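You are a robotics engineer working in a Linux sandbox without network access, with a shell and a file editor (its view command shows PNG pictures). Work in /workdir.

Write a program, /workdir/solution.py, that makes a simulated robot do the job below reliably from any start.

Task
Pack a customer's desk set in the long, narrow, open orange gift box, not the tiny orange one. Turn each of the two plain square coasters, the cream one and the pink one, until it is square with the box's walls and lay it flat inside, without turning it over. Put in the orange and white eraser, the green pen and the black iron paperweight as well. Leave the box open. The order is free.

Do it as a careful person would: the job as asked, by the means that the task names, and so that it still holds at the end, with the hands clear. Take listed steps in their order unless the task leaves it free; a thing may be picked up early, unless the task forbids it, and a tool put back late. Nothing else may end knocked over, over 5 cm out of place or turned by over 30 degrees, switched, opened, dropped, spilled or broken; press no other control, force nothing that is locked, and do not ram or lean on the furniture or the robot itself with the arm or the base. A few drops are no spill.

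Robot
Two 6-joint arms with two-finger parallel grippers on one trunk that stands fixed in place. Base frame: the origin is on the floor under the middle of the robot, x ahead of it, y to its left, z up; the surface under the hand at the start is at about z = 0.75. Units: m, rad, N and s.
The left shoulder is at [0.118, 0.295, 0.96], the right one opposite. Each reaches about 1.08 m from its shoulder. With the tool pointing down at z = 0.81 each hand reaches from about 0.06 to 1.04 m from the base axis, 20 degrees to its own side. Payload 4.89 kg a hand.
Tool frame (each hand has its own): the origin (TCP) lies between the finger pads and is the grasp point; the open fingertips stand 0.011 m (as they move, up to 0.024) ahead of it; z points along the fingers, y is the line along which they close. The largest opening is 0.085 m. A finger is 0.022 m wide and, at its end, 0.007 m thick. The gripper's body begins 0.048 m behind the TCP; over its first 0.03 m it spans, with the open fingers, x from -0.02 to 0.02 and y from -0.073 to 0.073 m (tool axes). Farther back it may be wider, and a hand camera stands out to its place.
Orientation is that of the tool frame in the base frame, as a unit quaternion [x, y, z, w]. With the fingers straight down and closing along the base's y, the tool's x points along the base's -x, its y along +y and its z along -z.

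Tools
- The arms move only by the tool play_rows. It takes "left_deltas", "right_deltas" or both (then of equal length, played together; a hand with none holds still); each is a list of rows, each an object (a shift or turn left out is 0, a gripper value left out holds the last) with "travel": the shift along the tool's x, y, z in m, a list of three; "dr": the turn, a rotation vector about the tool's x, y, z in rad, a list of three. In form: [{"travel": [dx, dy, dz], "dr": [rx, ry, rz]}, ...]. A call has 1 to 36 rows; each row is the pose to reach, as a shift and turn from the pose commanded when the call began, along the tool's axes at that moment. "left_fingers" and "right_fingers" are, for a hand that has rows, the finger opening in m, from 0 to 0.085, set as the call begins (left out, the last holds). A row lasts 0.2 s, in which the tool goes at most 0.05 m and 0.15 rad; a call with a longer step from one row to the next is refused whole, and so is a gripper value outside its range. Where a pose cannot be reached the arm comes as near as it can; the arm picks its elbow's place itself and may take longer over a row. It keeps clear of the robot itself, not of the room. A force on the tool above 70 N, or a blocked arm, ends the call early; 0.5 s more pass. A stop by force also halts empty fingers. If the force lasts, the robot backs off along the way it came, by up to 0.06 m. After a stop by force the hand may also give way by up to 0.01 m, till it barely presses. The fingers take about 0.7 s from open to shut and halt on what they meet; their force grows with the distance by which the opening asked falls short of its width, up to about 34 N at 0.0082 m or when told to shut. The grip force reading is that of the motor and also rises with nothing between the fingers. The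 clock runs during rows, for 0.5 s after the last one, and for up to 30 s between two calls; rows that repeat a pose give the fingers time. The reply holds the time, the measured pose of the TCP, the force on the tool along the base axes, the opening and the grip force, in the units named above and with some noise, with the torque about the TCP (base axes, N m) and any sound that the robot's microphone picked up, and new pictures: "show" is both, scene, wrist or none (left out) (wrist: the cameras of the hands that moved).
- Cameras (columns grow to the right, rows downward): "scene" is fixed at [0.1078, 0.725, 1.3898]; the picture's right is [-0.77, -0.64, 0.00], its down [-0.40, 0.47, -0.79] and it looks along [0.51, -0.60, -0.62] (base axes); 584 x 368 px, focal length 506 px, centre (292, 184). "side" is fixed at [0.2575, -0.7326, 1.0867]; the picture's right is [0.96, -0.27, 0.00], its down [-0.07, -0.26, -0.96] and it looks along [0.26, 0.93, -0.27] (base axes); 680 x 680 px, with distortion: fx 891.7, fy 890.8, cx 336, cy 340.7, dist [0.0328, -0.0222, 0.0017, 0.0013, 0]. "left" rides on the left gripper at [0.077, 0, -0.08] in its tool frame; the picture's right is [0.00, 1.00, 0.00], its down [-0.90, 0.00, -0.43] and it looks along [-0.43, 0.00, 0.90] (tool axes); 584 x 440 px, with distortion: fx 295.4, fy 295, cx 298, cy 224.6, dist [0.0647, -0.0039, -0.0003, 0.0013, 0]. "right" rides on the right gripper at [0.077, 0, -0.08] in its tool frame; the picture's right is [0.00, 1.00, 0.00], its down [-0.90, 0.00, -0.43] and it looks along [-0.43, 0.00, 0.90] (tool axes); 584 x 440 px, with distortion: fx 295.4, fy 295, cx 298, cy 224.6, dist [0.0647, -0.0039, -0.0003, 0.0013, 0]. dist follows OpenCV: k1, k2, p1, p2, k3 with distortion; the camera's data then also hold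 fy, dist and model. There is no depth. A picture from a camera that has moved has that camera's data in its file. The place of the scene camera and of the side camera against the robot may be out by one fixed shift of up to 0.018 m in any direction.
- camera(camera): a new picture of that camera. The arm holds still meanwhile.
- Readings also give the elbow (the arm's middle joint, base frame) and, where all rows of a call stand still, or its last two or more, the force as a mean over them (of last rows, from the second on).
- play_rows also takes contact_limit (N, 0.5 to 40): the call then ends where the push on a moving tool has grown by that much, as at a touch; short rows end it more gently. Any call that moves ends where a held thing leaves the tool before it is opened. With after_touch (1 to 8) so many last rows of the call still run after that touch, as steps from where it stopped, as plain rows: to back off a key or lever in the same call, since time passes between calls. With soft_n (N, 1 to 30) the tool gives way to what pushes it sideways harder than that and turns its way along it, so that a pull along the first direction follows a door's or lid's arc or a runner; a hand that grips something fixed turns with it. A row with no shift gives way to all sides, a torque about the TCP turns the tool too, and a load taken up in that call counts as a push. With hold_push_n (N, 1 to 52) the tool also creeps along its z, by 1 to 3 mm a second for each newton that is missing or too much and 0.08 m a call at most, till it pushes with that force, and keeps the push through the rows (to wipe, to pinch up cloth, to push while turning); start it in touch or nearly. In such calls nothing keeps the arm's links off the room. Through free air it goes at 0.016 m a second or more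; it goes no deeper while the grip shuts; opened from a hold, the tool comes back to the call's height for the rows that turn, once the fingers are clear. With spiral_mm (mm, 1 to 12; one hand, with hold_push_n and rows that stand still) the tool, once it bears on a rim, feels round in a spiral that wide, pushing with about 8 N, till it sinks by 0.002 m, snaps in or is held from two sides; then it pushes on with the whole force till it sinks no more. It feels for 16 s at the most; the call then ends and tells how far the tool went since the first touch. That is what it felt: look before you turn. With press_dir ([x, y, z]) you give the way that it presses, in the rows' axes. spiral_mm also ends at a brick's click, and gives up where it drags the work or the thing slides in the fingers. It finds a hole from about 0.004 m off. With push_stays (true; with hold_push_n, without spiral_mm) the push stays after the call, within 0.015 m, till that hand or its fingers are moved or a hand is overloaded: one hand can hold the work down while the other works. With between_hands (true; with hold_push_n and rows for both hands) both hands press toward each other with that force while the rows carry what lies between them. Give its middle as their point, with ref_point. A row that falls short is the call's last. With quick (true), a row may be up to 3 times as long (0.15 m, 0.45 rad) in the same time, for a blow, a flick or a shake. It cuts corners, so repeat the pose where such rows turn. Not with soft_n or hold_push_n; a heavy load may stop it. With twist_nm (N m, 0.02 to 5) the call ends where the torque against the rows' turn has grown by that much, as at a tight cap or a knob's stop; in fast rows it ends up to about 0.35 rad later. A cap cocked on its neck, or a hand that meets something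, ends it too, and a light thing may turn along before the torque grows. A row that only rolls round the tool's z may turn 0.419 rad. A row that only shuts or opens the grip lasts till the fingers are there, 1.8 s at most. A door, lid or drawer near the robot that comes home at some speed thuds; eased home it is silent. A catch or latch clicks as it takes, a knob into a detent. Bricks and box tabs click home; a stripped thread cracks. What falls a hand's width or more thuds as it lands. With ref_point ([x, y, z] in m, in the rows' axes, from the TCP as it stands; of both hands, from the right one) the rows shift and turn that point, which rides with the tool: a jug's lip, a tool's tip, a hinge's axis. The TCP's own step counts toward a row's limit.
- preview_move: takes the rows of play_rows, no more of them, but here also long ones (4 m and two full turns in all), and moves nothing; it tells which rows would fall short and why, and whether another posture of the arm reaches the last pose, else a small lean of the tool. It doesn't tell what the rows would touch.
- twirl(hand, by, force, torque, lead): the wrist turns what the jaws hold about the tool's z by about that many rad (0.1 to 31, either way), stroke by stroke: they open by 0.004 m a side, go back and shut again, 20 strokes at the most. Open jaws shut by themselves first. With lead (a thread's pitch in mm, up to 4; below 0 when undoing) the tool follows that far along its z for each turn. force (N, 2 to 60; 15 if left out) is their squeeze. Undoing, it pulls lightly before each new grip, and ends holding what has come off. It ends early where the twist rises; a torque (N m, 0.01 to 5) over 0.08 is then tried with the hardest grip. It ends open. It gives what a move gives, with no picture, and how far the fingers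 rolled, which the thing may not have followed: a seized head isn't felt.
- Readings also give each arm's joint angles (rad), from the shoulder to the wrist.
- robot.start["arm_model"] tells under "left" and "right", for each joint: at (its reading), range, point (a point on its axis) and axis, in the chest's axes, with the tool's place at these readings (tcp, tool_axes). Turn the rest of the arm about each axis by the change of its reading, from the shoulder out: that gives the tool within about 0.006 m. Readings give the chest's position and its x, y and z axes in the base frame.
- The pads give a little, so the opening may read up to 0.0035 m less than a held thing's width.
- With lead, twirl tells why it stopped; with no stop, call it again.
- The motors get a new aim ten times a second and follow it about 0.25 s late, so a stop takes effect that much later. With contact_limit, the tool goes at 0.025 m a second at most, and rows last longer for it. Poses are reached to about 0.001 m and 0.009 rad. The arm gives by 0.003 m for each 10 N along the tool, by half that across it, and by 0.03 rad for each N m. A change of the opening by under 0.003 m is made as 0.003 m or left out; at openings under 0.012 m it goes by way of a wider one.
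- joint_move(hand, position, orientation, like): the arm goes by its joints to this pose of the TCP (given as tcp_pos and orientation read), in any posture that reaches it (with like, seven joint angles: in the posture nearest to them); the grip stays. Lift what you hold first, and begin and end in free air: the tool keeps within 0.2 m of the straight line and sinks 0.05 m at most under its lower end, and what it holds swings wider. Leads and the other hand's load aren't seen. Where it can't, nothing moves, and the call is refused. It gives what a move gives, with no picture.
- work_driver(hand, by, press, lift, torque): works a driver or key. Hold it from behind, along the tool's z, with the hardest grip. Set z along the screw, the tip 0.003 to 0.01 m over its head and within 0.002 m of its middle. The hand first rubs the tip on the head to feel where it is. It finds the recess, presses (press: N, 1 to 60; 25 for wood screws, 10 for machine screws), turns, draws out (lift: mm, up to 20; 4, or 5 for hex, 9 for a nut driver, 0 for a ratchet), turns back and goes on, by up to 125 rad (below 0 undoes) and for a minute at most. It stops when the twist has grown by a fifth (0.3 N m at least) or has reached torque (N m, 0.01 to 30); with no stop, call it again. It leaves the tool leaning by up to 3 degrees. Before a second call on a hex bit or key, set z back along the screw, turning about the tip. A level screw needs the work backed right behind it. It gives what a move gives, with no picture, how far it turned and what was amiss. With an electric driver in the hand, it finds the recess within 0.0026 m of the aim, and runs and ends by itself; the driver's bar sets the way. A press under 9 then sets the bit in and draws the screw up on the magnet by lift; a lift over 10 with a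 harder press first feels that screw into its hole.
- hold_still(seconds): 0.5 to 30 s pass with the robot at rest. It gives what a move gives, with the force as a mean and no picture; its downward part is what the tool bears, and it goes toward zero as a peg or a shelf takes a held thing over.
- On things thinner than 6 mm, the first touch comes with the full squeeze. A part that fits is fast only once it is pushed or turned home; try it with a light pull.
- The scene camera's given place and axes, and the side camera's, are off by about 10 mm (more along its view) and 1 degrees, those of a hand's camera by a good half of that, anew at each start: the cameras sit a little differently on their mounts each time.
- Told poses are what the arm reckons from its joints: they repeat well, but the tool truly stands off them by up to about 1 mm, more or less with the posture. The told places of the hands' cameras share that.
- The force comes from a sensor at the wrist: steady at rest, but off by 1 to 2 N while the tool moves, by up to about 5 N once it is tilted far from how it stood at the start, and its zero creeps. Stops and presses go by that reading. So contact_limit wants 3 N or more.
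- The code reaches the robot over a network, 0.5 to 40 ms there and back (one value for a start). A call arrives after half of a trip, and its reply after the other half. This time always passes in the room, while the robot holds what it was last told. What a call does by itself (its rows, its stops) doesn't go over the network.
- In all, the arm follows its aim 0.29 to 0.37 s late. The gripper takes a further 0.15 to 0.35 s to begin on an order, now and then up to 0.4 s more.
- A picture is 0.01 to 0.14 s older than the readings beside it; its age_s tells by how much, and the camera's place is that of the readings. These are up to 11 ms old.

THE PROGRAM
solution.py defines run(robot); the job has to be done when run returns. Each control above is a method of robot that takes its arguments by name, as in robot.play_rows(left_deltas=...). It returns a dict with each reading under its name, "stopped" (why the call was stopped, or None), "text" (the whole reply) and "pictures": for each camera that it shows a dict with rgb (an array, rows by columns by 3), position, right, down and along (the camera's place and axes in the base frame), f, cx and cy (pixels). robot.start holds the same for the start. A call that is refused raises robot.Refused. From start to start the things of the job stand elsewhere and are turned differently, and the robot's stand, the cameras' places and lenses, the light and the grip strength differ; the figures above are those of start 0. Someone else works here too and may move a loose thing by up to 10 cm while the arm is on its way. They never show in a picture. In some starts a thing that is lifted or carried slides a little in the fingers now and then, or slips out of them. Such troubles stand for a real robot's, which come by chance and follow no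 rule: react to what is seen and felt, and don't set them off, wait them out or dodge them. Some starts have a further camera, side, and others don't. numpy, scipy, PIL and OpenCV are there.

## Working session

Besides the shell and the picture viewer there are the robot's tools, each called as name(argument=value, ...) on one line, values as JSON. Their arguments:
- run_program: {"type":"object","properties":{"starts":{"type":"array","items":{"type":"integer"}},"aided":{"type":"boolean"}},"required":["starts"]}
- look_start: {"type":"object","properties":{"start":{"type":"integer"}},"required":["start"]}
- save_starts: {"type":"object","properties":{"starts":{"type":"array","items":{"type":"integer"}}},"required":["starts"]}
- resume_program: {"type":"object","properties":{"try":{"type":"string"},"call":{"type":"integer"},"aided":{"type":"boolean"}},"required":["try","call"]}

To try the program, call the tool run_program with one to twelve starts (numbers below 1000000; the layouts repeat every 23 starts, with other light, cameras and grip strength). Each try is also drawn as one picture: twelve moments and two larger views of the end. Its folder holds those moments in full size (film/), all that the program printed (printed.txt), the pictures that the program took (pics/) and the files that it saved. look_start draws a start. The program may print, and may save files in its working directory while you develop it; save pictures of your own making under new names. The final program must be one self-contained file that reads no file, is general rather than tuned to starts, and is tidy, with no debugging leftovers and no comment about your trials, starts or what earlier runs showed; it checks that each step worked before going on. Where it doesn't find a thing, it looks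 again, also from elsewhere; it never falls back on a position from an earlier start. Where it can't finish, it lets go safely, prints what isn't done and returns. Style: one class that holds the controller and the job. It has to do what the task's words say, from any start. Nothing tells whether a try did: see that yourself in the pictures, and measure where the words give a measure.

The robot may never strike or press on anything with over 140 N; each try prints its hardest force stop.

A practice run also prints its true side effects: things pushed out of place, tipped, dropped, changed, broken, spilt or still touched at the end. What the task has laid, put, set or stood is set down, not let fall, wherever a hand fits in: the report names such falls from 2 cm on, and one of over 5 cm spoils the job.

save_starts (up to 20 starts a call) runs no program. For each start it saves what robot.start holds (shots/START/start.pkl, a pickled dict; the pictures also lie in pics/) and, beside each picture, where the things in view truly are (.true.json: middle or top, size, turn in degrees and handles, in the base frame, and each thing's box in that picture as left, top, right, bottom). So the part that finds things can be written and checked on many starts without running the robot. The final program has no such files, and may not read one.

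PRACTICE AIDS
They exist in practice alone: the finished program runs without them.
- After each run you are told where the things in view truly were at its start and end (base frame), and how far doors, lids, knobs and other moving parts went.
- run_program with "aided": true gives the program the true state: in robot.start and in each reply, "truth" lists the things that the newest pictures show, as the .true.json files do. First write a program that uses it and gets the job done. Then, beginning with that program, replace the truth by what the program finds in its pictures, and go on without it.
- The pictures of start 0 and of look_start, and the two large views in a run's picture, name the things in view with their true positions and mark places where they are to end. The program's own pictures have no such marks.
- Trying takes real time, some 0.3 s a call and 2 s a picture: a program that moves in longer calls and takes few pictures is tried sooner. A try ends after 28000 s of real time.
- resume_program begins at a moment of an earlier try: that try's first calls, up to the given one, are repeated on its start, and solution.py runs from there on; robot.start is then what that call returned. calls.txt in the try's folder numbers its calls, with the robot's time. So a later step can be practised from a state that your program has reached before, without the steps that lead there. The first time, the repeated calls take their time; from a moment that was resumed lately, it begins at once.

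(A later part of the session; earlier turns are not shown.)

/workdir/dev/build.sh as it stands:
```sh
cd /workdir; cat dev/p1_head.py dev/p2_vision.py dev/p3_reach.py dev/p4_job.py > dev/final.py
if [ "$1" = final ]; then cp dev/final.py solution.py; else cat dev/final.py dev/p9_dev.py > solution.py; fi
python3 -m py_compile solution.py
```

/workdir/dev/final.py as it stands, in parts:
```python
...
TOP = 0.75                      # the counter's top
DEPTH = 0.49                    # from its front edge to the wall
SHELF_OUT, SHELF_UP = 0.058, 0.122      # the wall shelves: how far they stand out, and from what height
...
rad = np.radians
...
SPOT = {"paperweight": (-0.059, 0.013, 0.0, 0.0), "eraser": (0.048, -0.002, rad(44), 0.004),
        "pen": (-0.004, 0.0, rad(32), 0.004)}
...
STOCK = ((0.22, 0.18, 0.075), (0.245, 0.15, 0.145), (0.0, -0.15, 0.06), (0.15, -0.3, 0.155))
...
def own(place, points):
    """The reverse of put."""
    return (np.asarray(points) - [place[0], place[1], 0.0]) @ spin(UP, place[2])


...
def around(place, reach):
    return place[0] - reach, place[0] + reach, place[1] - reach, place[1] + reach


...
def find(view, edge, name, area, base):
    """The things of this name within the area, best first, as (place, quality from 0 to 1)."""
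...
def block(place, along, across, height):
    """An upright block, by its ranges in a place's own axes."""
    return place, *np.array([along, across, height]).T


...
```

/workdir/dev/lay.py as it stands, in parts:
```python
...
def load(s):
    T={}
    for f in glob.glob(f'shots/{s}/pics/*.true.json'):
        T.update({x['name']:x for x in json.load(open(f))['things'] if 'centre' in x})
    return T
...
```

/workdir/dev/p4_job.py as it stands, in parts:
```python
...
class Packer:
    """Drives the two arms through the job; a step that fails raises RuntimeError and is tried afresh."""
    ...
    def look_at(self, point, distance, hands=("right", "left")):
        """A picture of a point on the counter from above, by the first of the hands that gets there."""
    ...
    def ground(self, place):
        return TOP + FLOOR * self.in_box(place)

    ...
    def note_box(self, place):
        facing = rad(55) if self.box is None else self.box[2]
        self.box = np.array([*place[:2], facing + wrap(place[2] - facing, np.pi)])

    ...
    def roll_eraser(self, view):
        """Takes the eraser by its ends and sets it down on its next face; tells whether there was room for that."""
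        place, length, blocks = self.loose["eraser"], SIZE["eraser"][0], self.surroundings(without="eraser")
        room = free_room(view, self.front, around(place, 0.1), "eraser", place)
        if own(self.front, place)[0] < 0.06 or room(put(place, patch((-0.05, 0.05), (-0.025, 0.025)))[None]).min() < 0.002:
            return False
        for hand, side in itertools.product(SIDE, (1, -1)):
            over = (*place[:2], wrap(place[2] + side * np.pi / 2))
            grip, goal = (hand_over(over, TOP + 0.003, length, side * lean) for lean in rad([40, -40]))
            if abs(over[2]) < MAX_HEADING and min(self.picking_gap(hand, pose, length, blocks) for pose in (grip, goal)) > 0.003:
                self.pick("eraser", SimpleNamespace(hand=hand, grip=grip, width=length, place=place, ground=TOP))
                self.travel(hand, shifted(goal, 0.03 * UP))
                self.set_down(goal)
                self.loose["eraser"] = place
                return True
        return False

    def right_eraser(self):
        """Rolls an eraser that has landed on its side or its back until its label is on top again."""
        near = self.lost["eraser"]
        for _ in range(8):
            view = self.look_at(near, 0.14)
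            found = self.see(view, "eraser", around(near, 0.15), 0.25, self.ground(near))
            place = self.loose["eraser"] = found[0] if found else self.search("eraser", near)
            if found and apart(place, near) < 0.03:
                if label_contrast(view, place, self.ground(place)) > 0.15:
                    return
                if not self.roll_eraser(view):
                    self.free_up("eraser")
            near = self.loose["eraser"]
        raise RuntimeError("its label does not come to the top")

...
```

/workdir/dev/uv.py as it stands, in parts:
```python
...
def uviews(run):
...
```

View /workdir/dev/v.jpg

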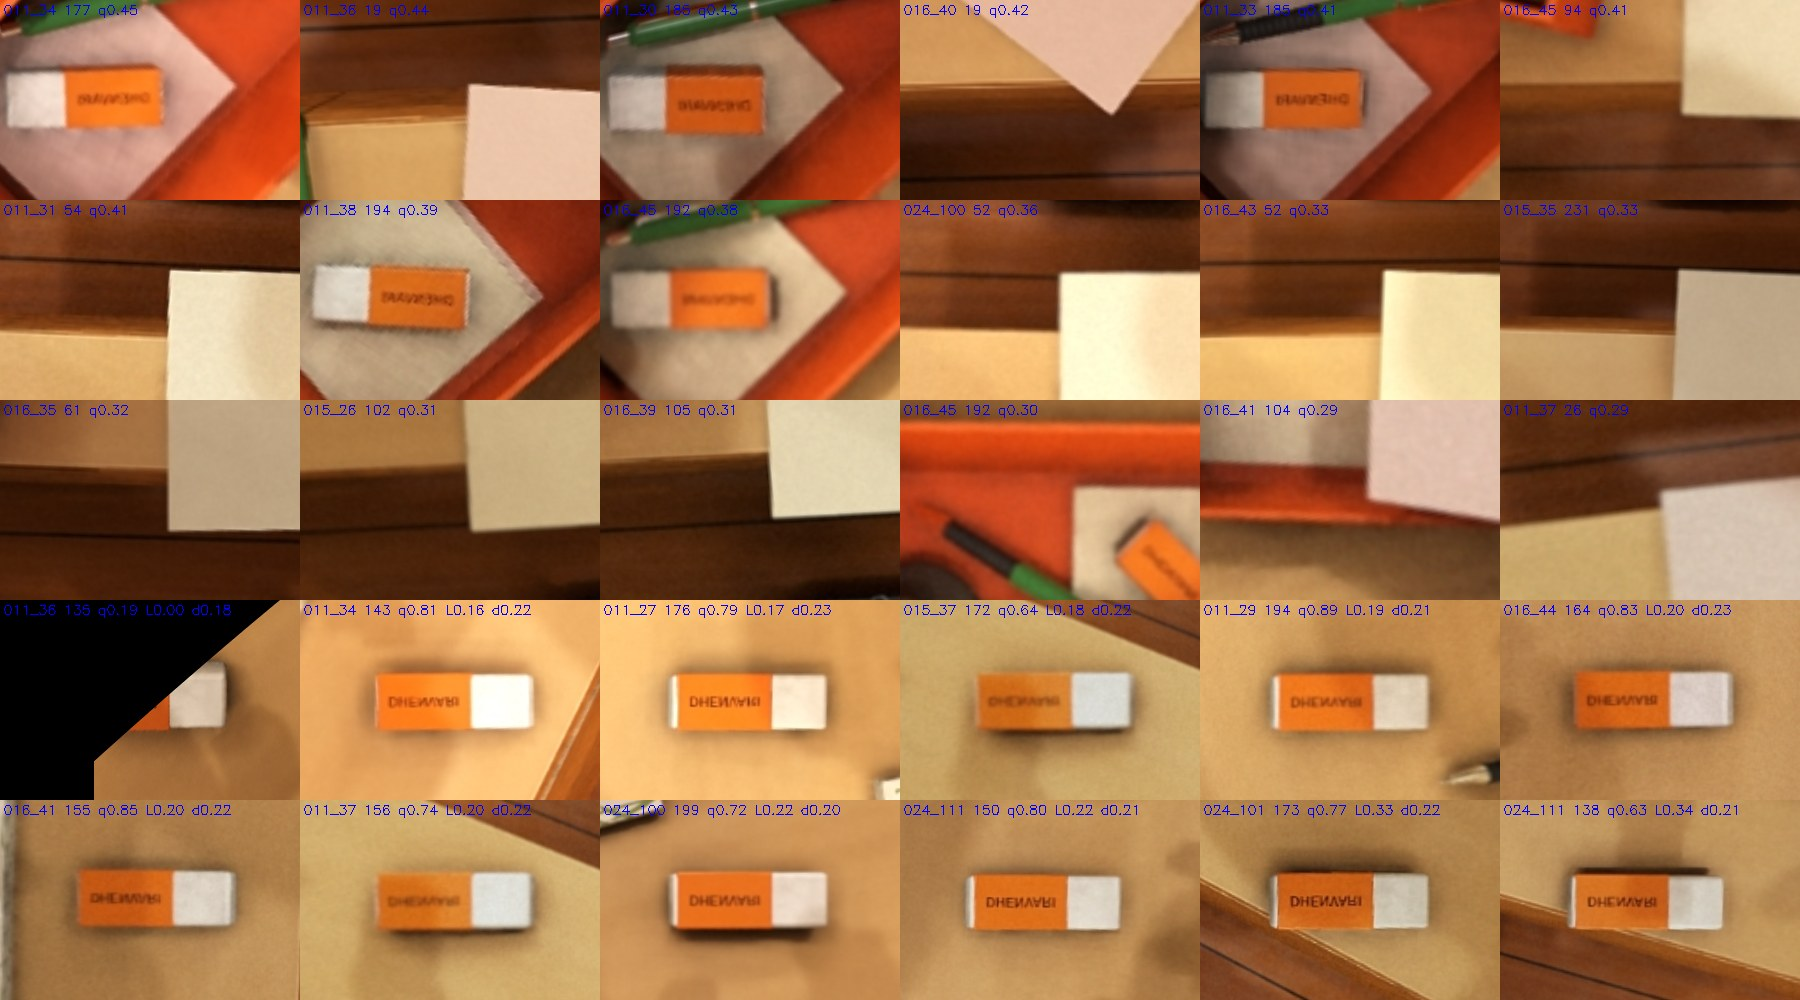

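```bash
cd /workdir; python3 - <<'E'
def sub(f,a,b):
    s=open(f).read(); assert s.count(a)==1,(f,a,s.count(a)); open(f,'w').write(s.replace(a,b))
J='dev/p4_job.py'
sub(J,'view = self.look_at(near, 0.14)','view = self.look_at(near, 0.11)')
sub(J,'self.ground(place)) > 0.15:','self.ground(place)) > 0.11:')
E
cat > dev/res2.sh <<'E'
# sh dev/res2.sh RUN boxx,boxy,yawdeg packed,names name x,y
cd /workdir; sh dev/build.sh; cd dev
python3 - "$@" <<'P'
import sys
from uv import *
N,get,front=uviews(sys.argv[1]); M,_=pickle.load(open('/workdir/runs/'+sys.argv[1]+'/cal.pkl','rb'))
b=eval(sys.argv[2])
r='''

def _resume(self):
    self.mounts={h:np.array(v) for h,v in %r.items()}; self.front=np.array(%r); self.note_box(np.array(%r)); wide = (-2, 2)
    self.fixed = [block((0, 0, 0), (-0.15, 0.15), (-0.52, 0.52), (0.7, 0.8)), block(self.front, (DEPTH - 0.005, 1.0), wide, (TOP, 2.0)), block(self.front, (DEPTH - SHELF_OUT - 0.004, 1.0), wide, (TOP + SHELF_UP, 2.0))]
    self.fixed += [block(self.front, (x, 1.0), (-2.0, own(self.front, self.box)[1] + left), (TOP, TOP + height)) for x, left, height in STOCK]
    self.coasters = 2; self.packed = {n: np.array(SPOT[n][:3]) for n in %r if n}; self.lost[%r] = np.array([%s, 0])
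    self.survey = lambda: None; self.pack_coaster = lambda: None
    _run0(self)
_run0 = Packer.run
Packer.run = lambda s: _resume(s)
'''%({h:v.tolist() for h,v in M.items()},front.tolist(),[b[0],b[1],float(rad(b[2]))],sys.argv[3].split(','),sys.argv[4],sys.argv[5])
open('/workdir/solution.py','w').write(open('final.py').read()+r+open('p9_dev.py').read())
P
E
sh dev/res2.sh 023_start111 0.628,-0.324,-105 paperweight eraser 0.6,-0.06; cd dev; python3 -c "
from uv import *
N,get,front=uviews('023_start101'); v=get(190); print(find(v,front[0],'box',around(v.eye,.3),TOP)[:1])"
```

```text
[(array([ 0.5496, -0.3297,  1.0693]), np.float64(0.8872106075286865))]
```

resume_program(try="023_start111", call=159, aided=true)

```text
start 111: the program ran to its end; ended at 489 s after 79 calls; force stops 0; side effects: none; picture: runs/028_start111/film.png
truly, at the start (base frame, m): cream pulp coaster middle [0.596, -0.129, 0.751], turned 74.0 degrees; small persimmon gift box top [0.628, -0.324, 0.753], turned -105.0 degrees; pink pulp coaster middle [0.588, 0.036, 0.751], turned -156.0 degrees; pen middle [0.722, 0.158, 0.755], turned -153.0 degrees; eraser middle [0.525, 0.247, 0.756], turned 74.0 degrees; iron paperweight middle [0.821, 0.243, 0.77], turned -173.0 degrees; grass greeting card pack middle [0.685, 0.31, 0.753], turned -91.0 degrees; small persimmon gift box middle [0.628, -0.324, 0.778], turned -105.0 degrees; orange trinket box lid middle [0.808, -0.273, 0.857], turned -88.0 degrees; vine greeting card pack middle [0.8, 0.37, 0.753], turned -88.0 degrees; large persimmon gift box lid middle [0.84, -0.305, 0.794], turned -89.0 degrees; wave greeting card pack middle [0.582, 0.56, 0.753], turned -90.0 degrees; orange trinket box middle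 [0.882, -0.27, 0.841], turned -88.0 degrees; large persimmon gift box middle [0.84, -0.305, 0.784], turned -89.0 degrees; lozenge letter envelope pack middle [0.977, 0.217, 0.967], turned -90.0 degrees; scroll letter envelope pack middle [0.977, 0.378, 0.967], turned -90.0 degrees
truly, at the end (base frame, m): cream pulp coaster middle [0.64, -0.279, 0.754], turned 165.0 degrees; small persimmon gift box top [0.628, -0.324, 0.753], turned -105.0 degrees; pink pulp coaster middle [0.641, -0.279, 0.756], turned -105.0 degrees; pen middle [0.627, -0.324, 0.762], turned 107.0 degrees; eraser middle [0.642, -0.279, 0.763], turned -61.0 degrees; iron paperweight middle [0.601, -0.376, 0.773], turned 172.0 degrees; small black vine gift box lid middle [0.608, -0.74, 0.787], turned -92.0 degrees; small black vine gift box middle [0.608, -0.74, 0.778], turned -92.0 degrees; wave greeting card pack middle [0.582, 0.56, 0.753], turned -90.0 degrees; black trinket box lid middle [0.737, -0.732, 0.861], turned -89.0 degrees; fern greeting card pack middle [0.58, 0.8, 0.753], turned -90.0 degrees; blossom greeting card pack middle [0.682, 0.6, 0.753], turned -87.0 degrees
truly, parts that move: twelfth counter door turns from 0 (shut) to 100 (open) degrees: 0 at the start, 0 to 0 on the way, 0 at the end; thirteenth counter door turns from 0 (shut) to 100 (open) degrees: 0 at the start, 0 to 0 on the way, 0 at the end
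righting the eraser: the fingers missed the eraser
The desk set is packed.
```

```bash
cd /workdir; grep -v "picture" runs/028_start111/log.txt | cut -c1-170 | sed -n '1,75p'; sh dev/res2.sh 023_start101 0.5496,-0.3297,61.3 paperweight eraser 0.56,-0.2
```

```text
> pack_solid eraser
> right_eraser
  #1 move<travel r 5 t316 {'right_fingers': 0.085} [ 0.6194 -0.0605  0.858 ] [  0. -10.   0.] F [-0.2, 1.0, 0.3] w 0.0851 g 0.1  
  #3 camera right box[0.628, -0.324, 0.778] y-105 t0 cream[0.64, -0.279, 0.754] y165 t0 pink[0.64, -0.279, 0.756] y-105 t0 pen[0.722, 0.158, 0.755] y-153 t0 eraser[0.587,
   find eraser [ 0.5861 -0.0346  0.0905] q0.66 err(-0.9 0.4 1.2)
   label 0.04
> roll_eraser
> pick eraser
  #4 move<travel r 20 t322  [ 0.3985 -0.6485  1.1014] [0. 0. 0.] F [0.0, 0.8, 0.6] w 0.0851 g 0.1  
  #5 move<travel l 19 t327 {'left_fingers': 0.085} [ 0.5928 -0.1074  0.8498] [95. 40. -0.] F [-1.1, 0.5, 1.3] w 0.0851 g 0.0  
  #6 move<pick l 6 t329 {'left_fingers': 0.08} [ 0.5887 -0.0685  0.8054] [95. 40. -0.] F [-0.6, 0.2, 1.7] w 0.0805 g 0.1  
  #7 move<lower l 4 t331 {'contact_limit': 5} [ 0.5866 -0.0436  0.7834] [95. 40. -0.] F [-0.9, 0.6, 1.4] w 0.0805 g 0.0  
  #8 lower<pick l 5 t333 {'contact_limit': 3} [ 0.5876 -0.0432  0.7741] [95. 40.  1.] F [-0.5, 0.3, 2.0] w 0.0805 g 0.0  
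  #9 move<fingers l 1 t335 {'left_fingers': 0.0} [ 0.588  -0.0436  0.7751] [95. 40.  0.] F [0.9, 1.2, 4.8] w 0.0 g 32.7  
!! pick RuntimeError('the fingers missed the eraser')
!! roll_eraser RuntimeError('the fingers missed the eraser')
!! right_eraser RuntimeError('the fingers missed the eraser')
  #10 move<fingers l 1 t336 {'left_fingers': 0.008} [ 0.5871 -0.0436  0.7754] [95. 40.  0.] F [-2.3, -0.6, 5.3] w 0.0076 g 0.1  
  #11 let_go<attempt l 4 t338 {'contact_limit': 5} [ 0.5893 -0.0624  0.797 ] [95. 40.  0.] F [-0.7, 1.0, 1.4] w 0.008 g 0.1  
  #12 move<rise l 4 t339  [ 0.5892 -0.0625  0.8471] [95. 40.  0.] F [-0.7, 0.3, 1.3] w 0.008 g 0.0  
> right_eraser
  #13 move<travel l 19 t344  [0.3974 0.6492 1.099 ] [ 0.  0. -0.] F [0.2, -0.4, -0.1] w 0.008 g 0.1  
  #14 move<travel r 21 t349 {'right_fingers': 0.085} [ 0.6045 -0.0353  0.8562] [ -0. -10.  -0.] F [0.5, 1.1, 0.7] w 0.0851 g 0.0  
  #16 camera right eraser[0.643, -0.007, 0.761] y4 t90
   find eraser [ 0.6418 -0.0066  0.0828] q0.82 err(-1.2 0.4 0.7)
  #17 move<travel r 3 t352 {'right_fingers': 0.085} [ 0.661  -0.0069  0.8579] [ -0. -10.  -0.] F [-0.1, 0.7, 0.5] w 0.0851 g 0.1  
  #19 camera right
   find eraser [ 0.6424 -0.0065  0.0848] q0.83 err(-0.6 0.5 0.9)
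   label 0.02
> roll_eraser
> pick eraser
  #20 move<travel r 21 t359 {'right_fingers': 0.085} [ 0.649  -0.0789  0.8507] [95. 40. -0.] F [-0.3, -0.4, -0.3] w 0.0851 g 0.2  
  #21 move<pick r 6 t361 {'right_fingers': 0.08} [ 0.6457 -0.0411  0.8047] [95. 40. -0.] F [0.0, -1.2, -0.5] w 0.0805 g 0.0  
  #22 move<lower r 4 t363 {'contact_limit': 5} [ 0.6431 -0.0152  0.7832] [95. 40. -0.] F [-0.3, -1.2, -0.2] w 0.0805 g 0.0  
  #23 lower<pick r 5 t364 {'contact_limit': 3} [ 0.643  -0.0153  0.7747] [95. 40. -0.] F [0.1, -1.2, -0.5] w 0.0805 g 0.0  
  #24 move<fingers r 1 t367 {'right_fingers': 0.0} [ 0.6429 -0.0154  0.7748] [95. 40. -0.] F [0.0, -1.3, -0.6] w 0.0621 g 45.0  
  #25 move<pick r 5 t368  [ 0.6457 -0.0465  0.812 ] [95. 40.  0.] F [-0.2, -0.9, -1.6] w 0.0621 g 44.8  
  #26 move<travel r 16 t372  [0.6414 0.0021 0.8045] [ 95. -40.  -0.] F [-0.8, 2.0, 1.3] w 0.0621 g 44.4  
> set_down [ 0.6416  0.0021  0.7743  1.6556 -0.6981  0.    ]
  #27 move<lower r 2 t374 {'contact_limit': 5} [0.6419 0.0016 0.7942] [ 95. -40.  -0.] F [-1.0, 2.3, 1.7] w 0.0621 g 44.5  
  #28 lower<touch_down r 16 t377 {'contact_limit': 3} [0.6419 0.0017 0.7713] [ 95. -40.   0.] F [-1.1, 1.8, 2.2] w 0.0621 g 44.1 stopped in row 14 (right hand): TOUCH; th
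  #29 move<rise r 5 t379 {'right_fingers': 0.0701} [0.6417 0.0017 0.772 ] [ 95. -40.   0.] F [-0.9, 2.0, 1.6] w 0.0708 g 0.1  
  #30 move<rise r 5 t382 {'contact_limit': 8} [0.6419 0.0024 0.8424] [ 95. -40.   0.] F [-0.9, 2.5, 1.4] w 0.0708 g 0.1  
< roll_eraser True
  #31 move<travel r 18 t387 {'right_fingers': 0.085} [ 0.6612 -0.0071  0.8581] [ -0. -10.  -0.] F [-0.1, 0.6, 0.8] w 0.0851 g 0.1  
  #33 camera right eraser[0.642, -0.009, 0.756] y6 t0
   find eraser [ 0.641  -0.0083  0.121 ] q0.84 err(-1.0 0.7 0.9)
   label 0.25
> plan_closely eraser [ 0.6424 -0.2782  2.0769] 0.757
  #34 move<travel r 4 t390 {'right_fingers': 0.085} [ 0.641  -0.0077  0.8772] [ 7. -0. -0.] F [0.9, 0.6, 0.2] w 0.0851 g 0.2  
  #36 camera right
   find eraser [ 0.6418 -0.0081  0.1211] q0.78 err(-0.2 0.9 0.9)
< plan_closely namespace(hand='right', grip=array([ 0.6418, -0.0081,  0.7772,  0.1211,  0.    ,  0.    ]), width=0.022, place=array([ 0.6418, -0.0081,  0.1211]), ground=n
> pick eraser
  #37 move<pick r 6 t394 {'right_fingers': 0.039999999999999994} [ 0.6423 -0.0078  0.8175] [ 7.  0. -0.] F [-0.3, 0.5, 0.7] w 0.04 g 0.0  
  #38 move<lower r 4 t396 {'contact_limit': 5} [ 0.6414 -0.008   0.7859] [7. 0. 0.] F [0.0, 0.7, 0.2] w 0.04 g 0.1  
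  #39 lower<pick r 5 t398 {'contact_limit': 3} [ 0.6417 -0.0084  0.7775] [ 7. -0. -0.] F [0.0, 0.5, 1.0] w 0.04 g 0.0  
  #40 move<fingers r 1 t399 {'right_fingers': 0.0} [ 0.6417 -0.0084  0.7775] [ 7. -0. -0.] F [0.0, 0.5, 1.0] w 0.0221 g 45.4  
  #41 move<pick r 5 t401  [ 0.6424 -0.0082  0.8271] [ 7.  0. -0.] F [0.1, 0.7, -0.8] w 0.0221 g 44.8  
  #42 move<travel r 14 t405  [ 0.6427 -0.278   0.8531] [-61.  -0.  -0.] F [-0.2, 1.4, -0.2] w 0.0221 g 44.7  
  #44 camera right eraser[0.643, -0.278, 0.83] y-61 t0
> box_stays
   settle box [0.0002 0.0005 0.0036] 0.48
< box_stays True
> set_down [ 0.6424 -0.2782  0.7842 -1.0647  0.      0.    ]
  #45 move<lower r 5 t409 {'contact_limit': 5} [ 0.6428 -0.278   0.8039] [-61.  -0.   0.] F [0.0, 0.2, 0.3] w 0.0221 g 45.1  
  #46 lower<touch_down r 16 t411 {'contact_limit': 3} [ 0.642  -0.2784  0.7857] [-61.   0.   0.] F [0.5, 0.6, 1.0] w 0.0221 g 44.7 stopped in row 12 (right hand): TOUCH; 
  #47 move<rise r 5 t413 {'right_fingers': 0.030100000000000002} [ 0.6427 -0.2779  0.7866] [-61.   0.   0.] F [0.1, 0.4, 0.6] w 0.0308 g 0.1  
  #48 move<rise r 5 t417 {'contact_limit': 8} [ 0.6423 -0.2779  0.8566] [-61.   0.   0.] F [0.0, 0.3, -0.1] w 0.0308 g 0.1  
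> check_solids
> look_in_box
  #49 move<travel r 13 t420 {'right_fingers': 0.085} [ 0.6677 -0.3241  0.9668] [  0. -10.   0.] F [-0.1, 1.3, -0.1] w 0.0851 g 0.0  
  #51 camera right eraser[0.642, -0.279, 0.763] y-61 t0
   find box [ 0.6278 -0.3222  1.3123] q0.83 err(-0.2 1.8 0.2) [ 0.6162 -0.3662  1.3121] q0.24 err(-11.8 -42.2 0.2) [ 0.684  -0.291   2.8834] q0.20 err(56.0 33.0 -89.8) [ 
   cand paperweight [-0.0569  0.0118] 0.54 [-0.1349 -0.0295] 0.41
```

resume_program(try="023_start101", call=173, aided=true)

```text
start 101: the program ran to its end; ended at 678 s after 138 calls; force stops 0; side effects: none; picture: runs/029_start101/film.png
truly, at the start (base frame, m): cream pulp coaster middle [0.529, -0.127, 0.751], turned 15.0 degrees; small persimmon gift box top [0.549, -0.33, 0.753], turned -119.0 degrees; pink pulp coaster middle [0.591, 0.028, 0.751], turned 120.0 degrees; pen middle [0.773, 0.122, 0.755], turned -170.0 degrees; eraser middle [0.482, 0.359, 0.756], turned 62.0 degrees; iron paperweight middle [0.815, 0.227, 0.77], turned -118.0 degrees; orange trinket box lid middle [0.758, -0.273, 0.857], turned -88.0 degrees; orange trinket box middle [0.832, -0.27, 0.841], turned -88.0 degrees; large persimmon gift box lid middle [0.79, -0.305, 0.794], turned -89.0 degrees; lozenge postcard pack middle [0.929, -0.332, 1.054], turned -90.0 degrees; grass greeting card pack middle [0.635, 0.31, 0.753], turned -91.0 degrees; blossom letter envelope pack middle [0.927, -0.091, 0.967], turned -90.0 degrees; fern letter envelope pack middle [0.926, -0.105, 1.162], turned -90.0 degrees; large persimmon gift box middle [0.79, -0.305, 0.784], turned -89.0 degrees; small persimmon gift box middle [0.549, -0.33, 0.778], turned -119.0 degrees; scroll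 postcard pack middle [0.929, -0.322, 1.247], turned -90.0 degrees
truly, at the end (base frame, m): cream pulp coaster middle [0.572, -0.288, 0.754], turned 62.0 degrees; small persimmon gift box top [0.549, -0.33, 0.753], turned -119.0 degrees; pink pulp coaster middle [0.572, -0.288, 0.756], turned 152.0 degrees; pen middle [0.548, -0.331, 0.761], turned 93.0 degrees; eraser middle [0.573, -0.288, 0.763], turned -75.0 degrees; iron paperweight middle [0.509, -0.375, 0.773], turned -178.0 degrees; small black vine gift box lid middle [0.558, -0.74, 0.787], turned -92.0 degrees; black trinket box lid middle [0.687, -0.732, 0.861], turned -89.0 degrees; small black vine gift box middle [0.558, -0.74, 0.778], turned -92.0 degrees; wave greeting card pack middle [0.532, 0.56, 0.753], turned -90.0 degrees; fern greeting card pack middle [0.53, 0.8, 0.753], turned -90.0 degrees; blossom greeting card pack middle [0.632, 0.6, 0.753], turned -87.0 degrees; small persimmon gift box lid middle [0.65, -0.53, 0.772], turned 0.0 degrees
truly, parts that move: twelfth counter door turns from 0 (shut) to 100 (open) degrees: 0 at the start, 0 to 0 on the way, 0 at the end; thirteenth counter door turns from 0 (shut) to 100 (open) degrees: 0 at the start, 0 to 0 on the way, 0 at the end; eleventh counter door turns from 0 (shut) to 100 (open) degrees: 0 at the start, 0 to 0 on the way, 0 at the end
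The desk set is packed.
```

```bash
cd /workdir; grep -E "^[>!]|label|camera .*eraser" runs/029_start101/log.txt | grep -v -E "picture|box_stays|look_in" | cut -c1-150; sed -i 's/for hand, side in itertools.product(SIDE, (1, -1)):/for hand, side in itertools.product(("right", "left"), (1, -1)):/' dev/p4_job.py; for r in runs/018_*; do echo $r; grep -E "^DROP|^!! pack" $r/log.txt | cut -c1-120 | uniq | head -12; done
```

```text
> pack_solid eraser
> right_eraser
  #3 camera right box[0.549, -0.33, 0.778] y-119 t0 cream[0.572, -0.288, 0.754] y62 t0 pink[0.572, -0.288, 0.756] y152 t0 pen[0.773, 0.122, 0.755] y-1
   label 0.05
> roll_eraser
> set_aside eraser
> plan_closely eraser [ 0.5725 -0.0296  0.    ] 0.75
> pick eraser
> set_down [ 0.5725 -0.0216  0.7715  1.5708  0.      0.    ]
  #25 camera right eraser[0.572, -0.031, 0.761] y0 t90
   label 0.02
> roll_eraser
> pick eraser
> set_down [ 0.5721 -0.0227  0.7743  1.5841 -0.6981  0.    ]
  #42 camera right eraser[0.572, -0.037, 0.756] y0 t180
   label 0.01
> roll_eraser
> pick eraser
> set_down [ 0.572  -0.0285  0.7743  1.5865 -0.6981  0.    ]
  #59 camera right eraser[0.572, -0.045, 0.761] y1 t90
   label 0.02
> roll_eraser
> pick eraser
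> set_down [ 0.5723 -0.037   0.7743  1.6009 -0.6981  0.    ]
  #76 camera right eraser[0.571, -0.049, 0.756] y-2 t0
   label 0.22
> plan_closely eraser [ 0.5744 -0.2886  1.8378] 0.757
> pick eraser
  #88 camera left eraser[0.572, -0.287, 0.835] y-74 t1
> set_down [ 0.5744 -0.2886  0.7842 -1.3038  0.      0.    ]
> check_solids
  #96 camera right eraser[0.573, -0.288, 0.763] y-75 t0
> pack_solid pen
> search pen
> plan_closely pen [ 0.5481 -0.3332  1.6279] 0.757
> pick pen
> set_down [ 0.5481 -0.3332  0.783  -1.5137  0.      0.    ]
> check_solids
runs/018_start56
DROP paperweight out -0.022
!! pack_solid RuntimeError('the paperweight is gone from the fingers')
!! pack_solid RuntimeError('no paperweight is to be seen')
DROP eraser out 0.010
!! pack_solid RuntimeError('the eraser is gone from the fingers')
DROP pen out -0.002
!! pack_solid RuntimeError('the pen is gone from the fingers')
!! pack_solid RuntimeError("the right hand was stopped in row 6 (right hand): the force on the tool changed by as much a
runs/018_start57
DROP paperweight out -0.017
!! pack_solid RuntimeError('the paperweight is gone from the fingers')
!! pack_solid RuntimeError('no paperweight is to be seen')
DROP eraser out -0.000
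!! pack_solid RuntimeError('the eraser is gone from the fingers')
!! pack_solid RuntimeError('no hand gets at the eraser')
DROP pen out -0.015
!! pack_solid RuntimeError('the pen is gone from the fingers')
!! pack_solid RuntimeError('no paperweight is to be seen')
!! pack_solid RuntimeError('no hand gets at the eraser')
runs/018_start59
DROP paperweight out -0.016
!! pack_solid RuntimeError('the paperweight is gone from the fingers')
!! pack_solid RuntimeError('no paperweight is to be seen')
DROP eraser out 0.009
!! pack_solid RuntimeError('the left hand was stopped in row 20 (left hand): the held thing left the tool; the commanded
!! pack_solid RuntimeError("the left hand was stopped in row 4 (left hand): the force on the tool changed by as much as 
DROP pen out 0.011
!! pack_solid RuntimeError('the pen is gone from the fingers')
!! pack_solid RuntimeError("the left hand was stopped in row 4 (left hand): the force on the tool changed by as much as 
!! pack_solid RuntimeError("the left hand was stopped in row 5 (left hand): the force on the tool changed by as much as 
!! pack_solid RuntimeError('no paperweight is to be seen')
!! pack_solid RuntimeError("the left hand was stopped in row 5 (left hand): the force on the tool changed by as much as 
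runs/018_start60
DROP paperweight out 0.000
!! pack_solid RuntimeError('the paperweight is gone from the fingers')
!! pack_solid RuntimeError('no paperweight is to be seen')
DROP eraser out 0.010
!! pack_solid RuntimeError('the eraser is gone from the fingers')
!! pack_solid RuntimeError('no hand gets at the eraser')
!! pack_solid RuntimeError('the fingers missed the pen')
DROP pen out -0.019
!! pack_solid RuntimeError('the pen is gone from the fingers')
!! pack_solid RuntimeError('no paperweight is to be seen')
!! pack_solid RuntimeError('no hand gets at the eraser')
runs/018_start61
!! pack_solid RuntimeError('the paperweight is gone from the fingers')
DROP paperweight out 0.021
!! pack_solid RuntimeError('the left hand was stopped in row 19 (left hand): the held thing left the tool; the commanded
DROP eraser out -0.006
!! pack_solid RuntimeError('the eraser is gone from the fingers')
!! pack_solid RuntimeError('no hand can move the pen to a bare spot')
runs/018_start63
DROP paperweight out -0.019
!! pack_solid RuntimeError('the paperweight is gone from the fingers')
!! pack_solid RuntimeError('no paperweight is to be seen')
DROP eraser out 0.003
!! pack_solid RuntimeError('the eraser is gone from the fingers')
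!! pack_solid RuntimeError('no eraser is to be seen')
DROP pen out -0.034
!! pack_solid RuntimeError('the pen is gone from the fingers')
!! pack_solid RuntimeError('no paperweight is to be seen')
!! pack_solid RuntimeError('no hand gets at the eraser')
```

```bash
cd /workdir; grep -n 'for hand, side in' dev/p4_job.py; ls runs | tail -3; sh dev/build.sh; wc -l solution.py; cat dev/sm.py
```

```text
556:        for hand, side in itertools.product(("right", "left"), (1, -1)):
027_start111
028_start111
029_start101
1346 solution.py
import sys,glob,re
for r in sys.argv[1:]:
  for d in sorted(glob.glob(f'/workdir/runs/{r}*')):
    L=open(d+'/log.txt').read().split('\n'); print(d.split('/')[-1],'|',open(d+'/printed.txt').read().strip().replace('\n',' | ')[:600])
    for l in L:
        if l.startswith(('> set_aside','> rake','> search','< box_stays False')) or ('stopped' in l and 'TOUCH' not in l and not l.startswith('!!')) or (('TOUCH' in l) and 'lower<' not in l) or "['" in l: print('   ',l[:330])
```

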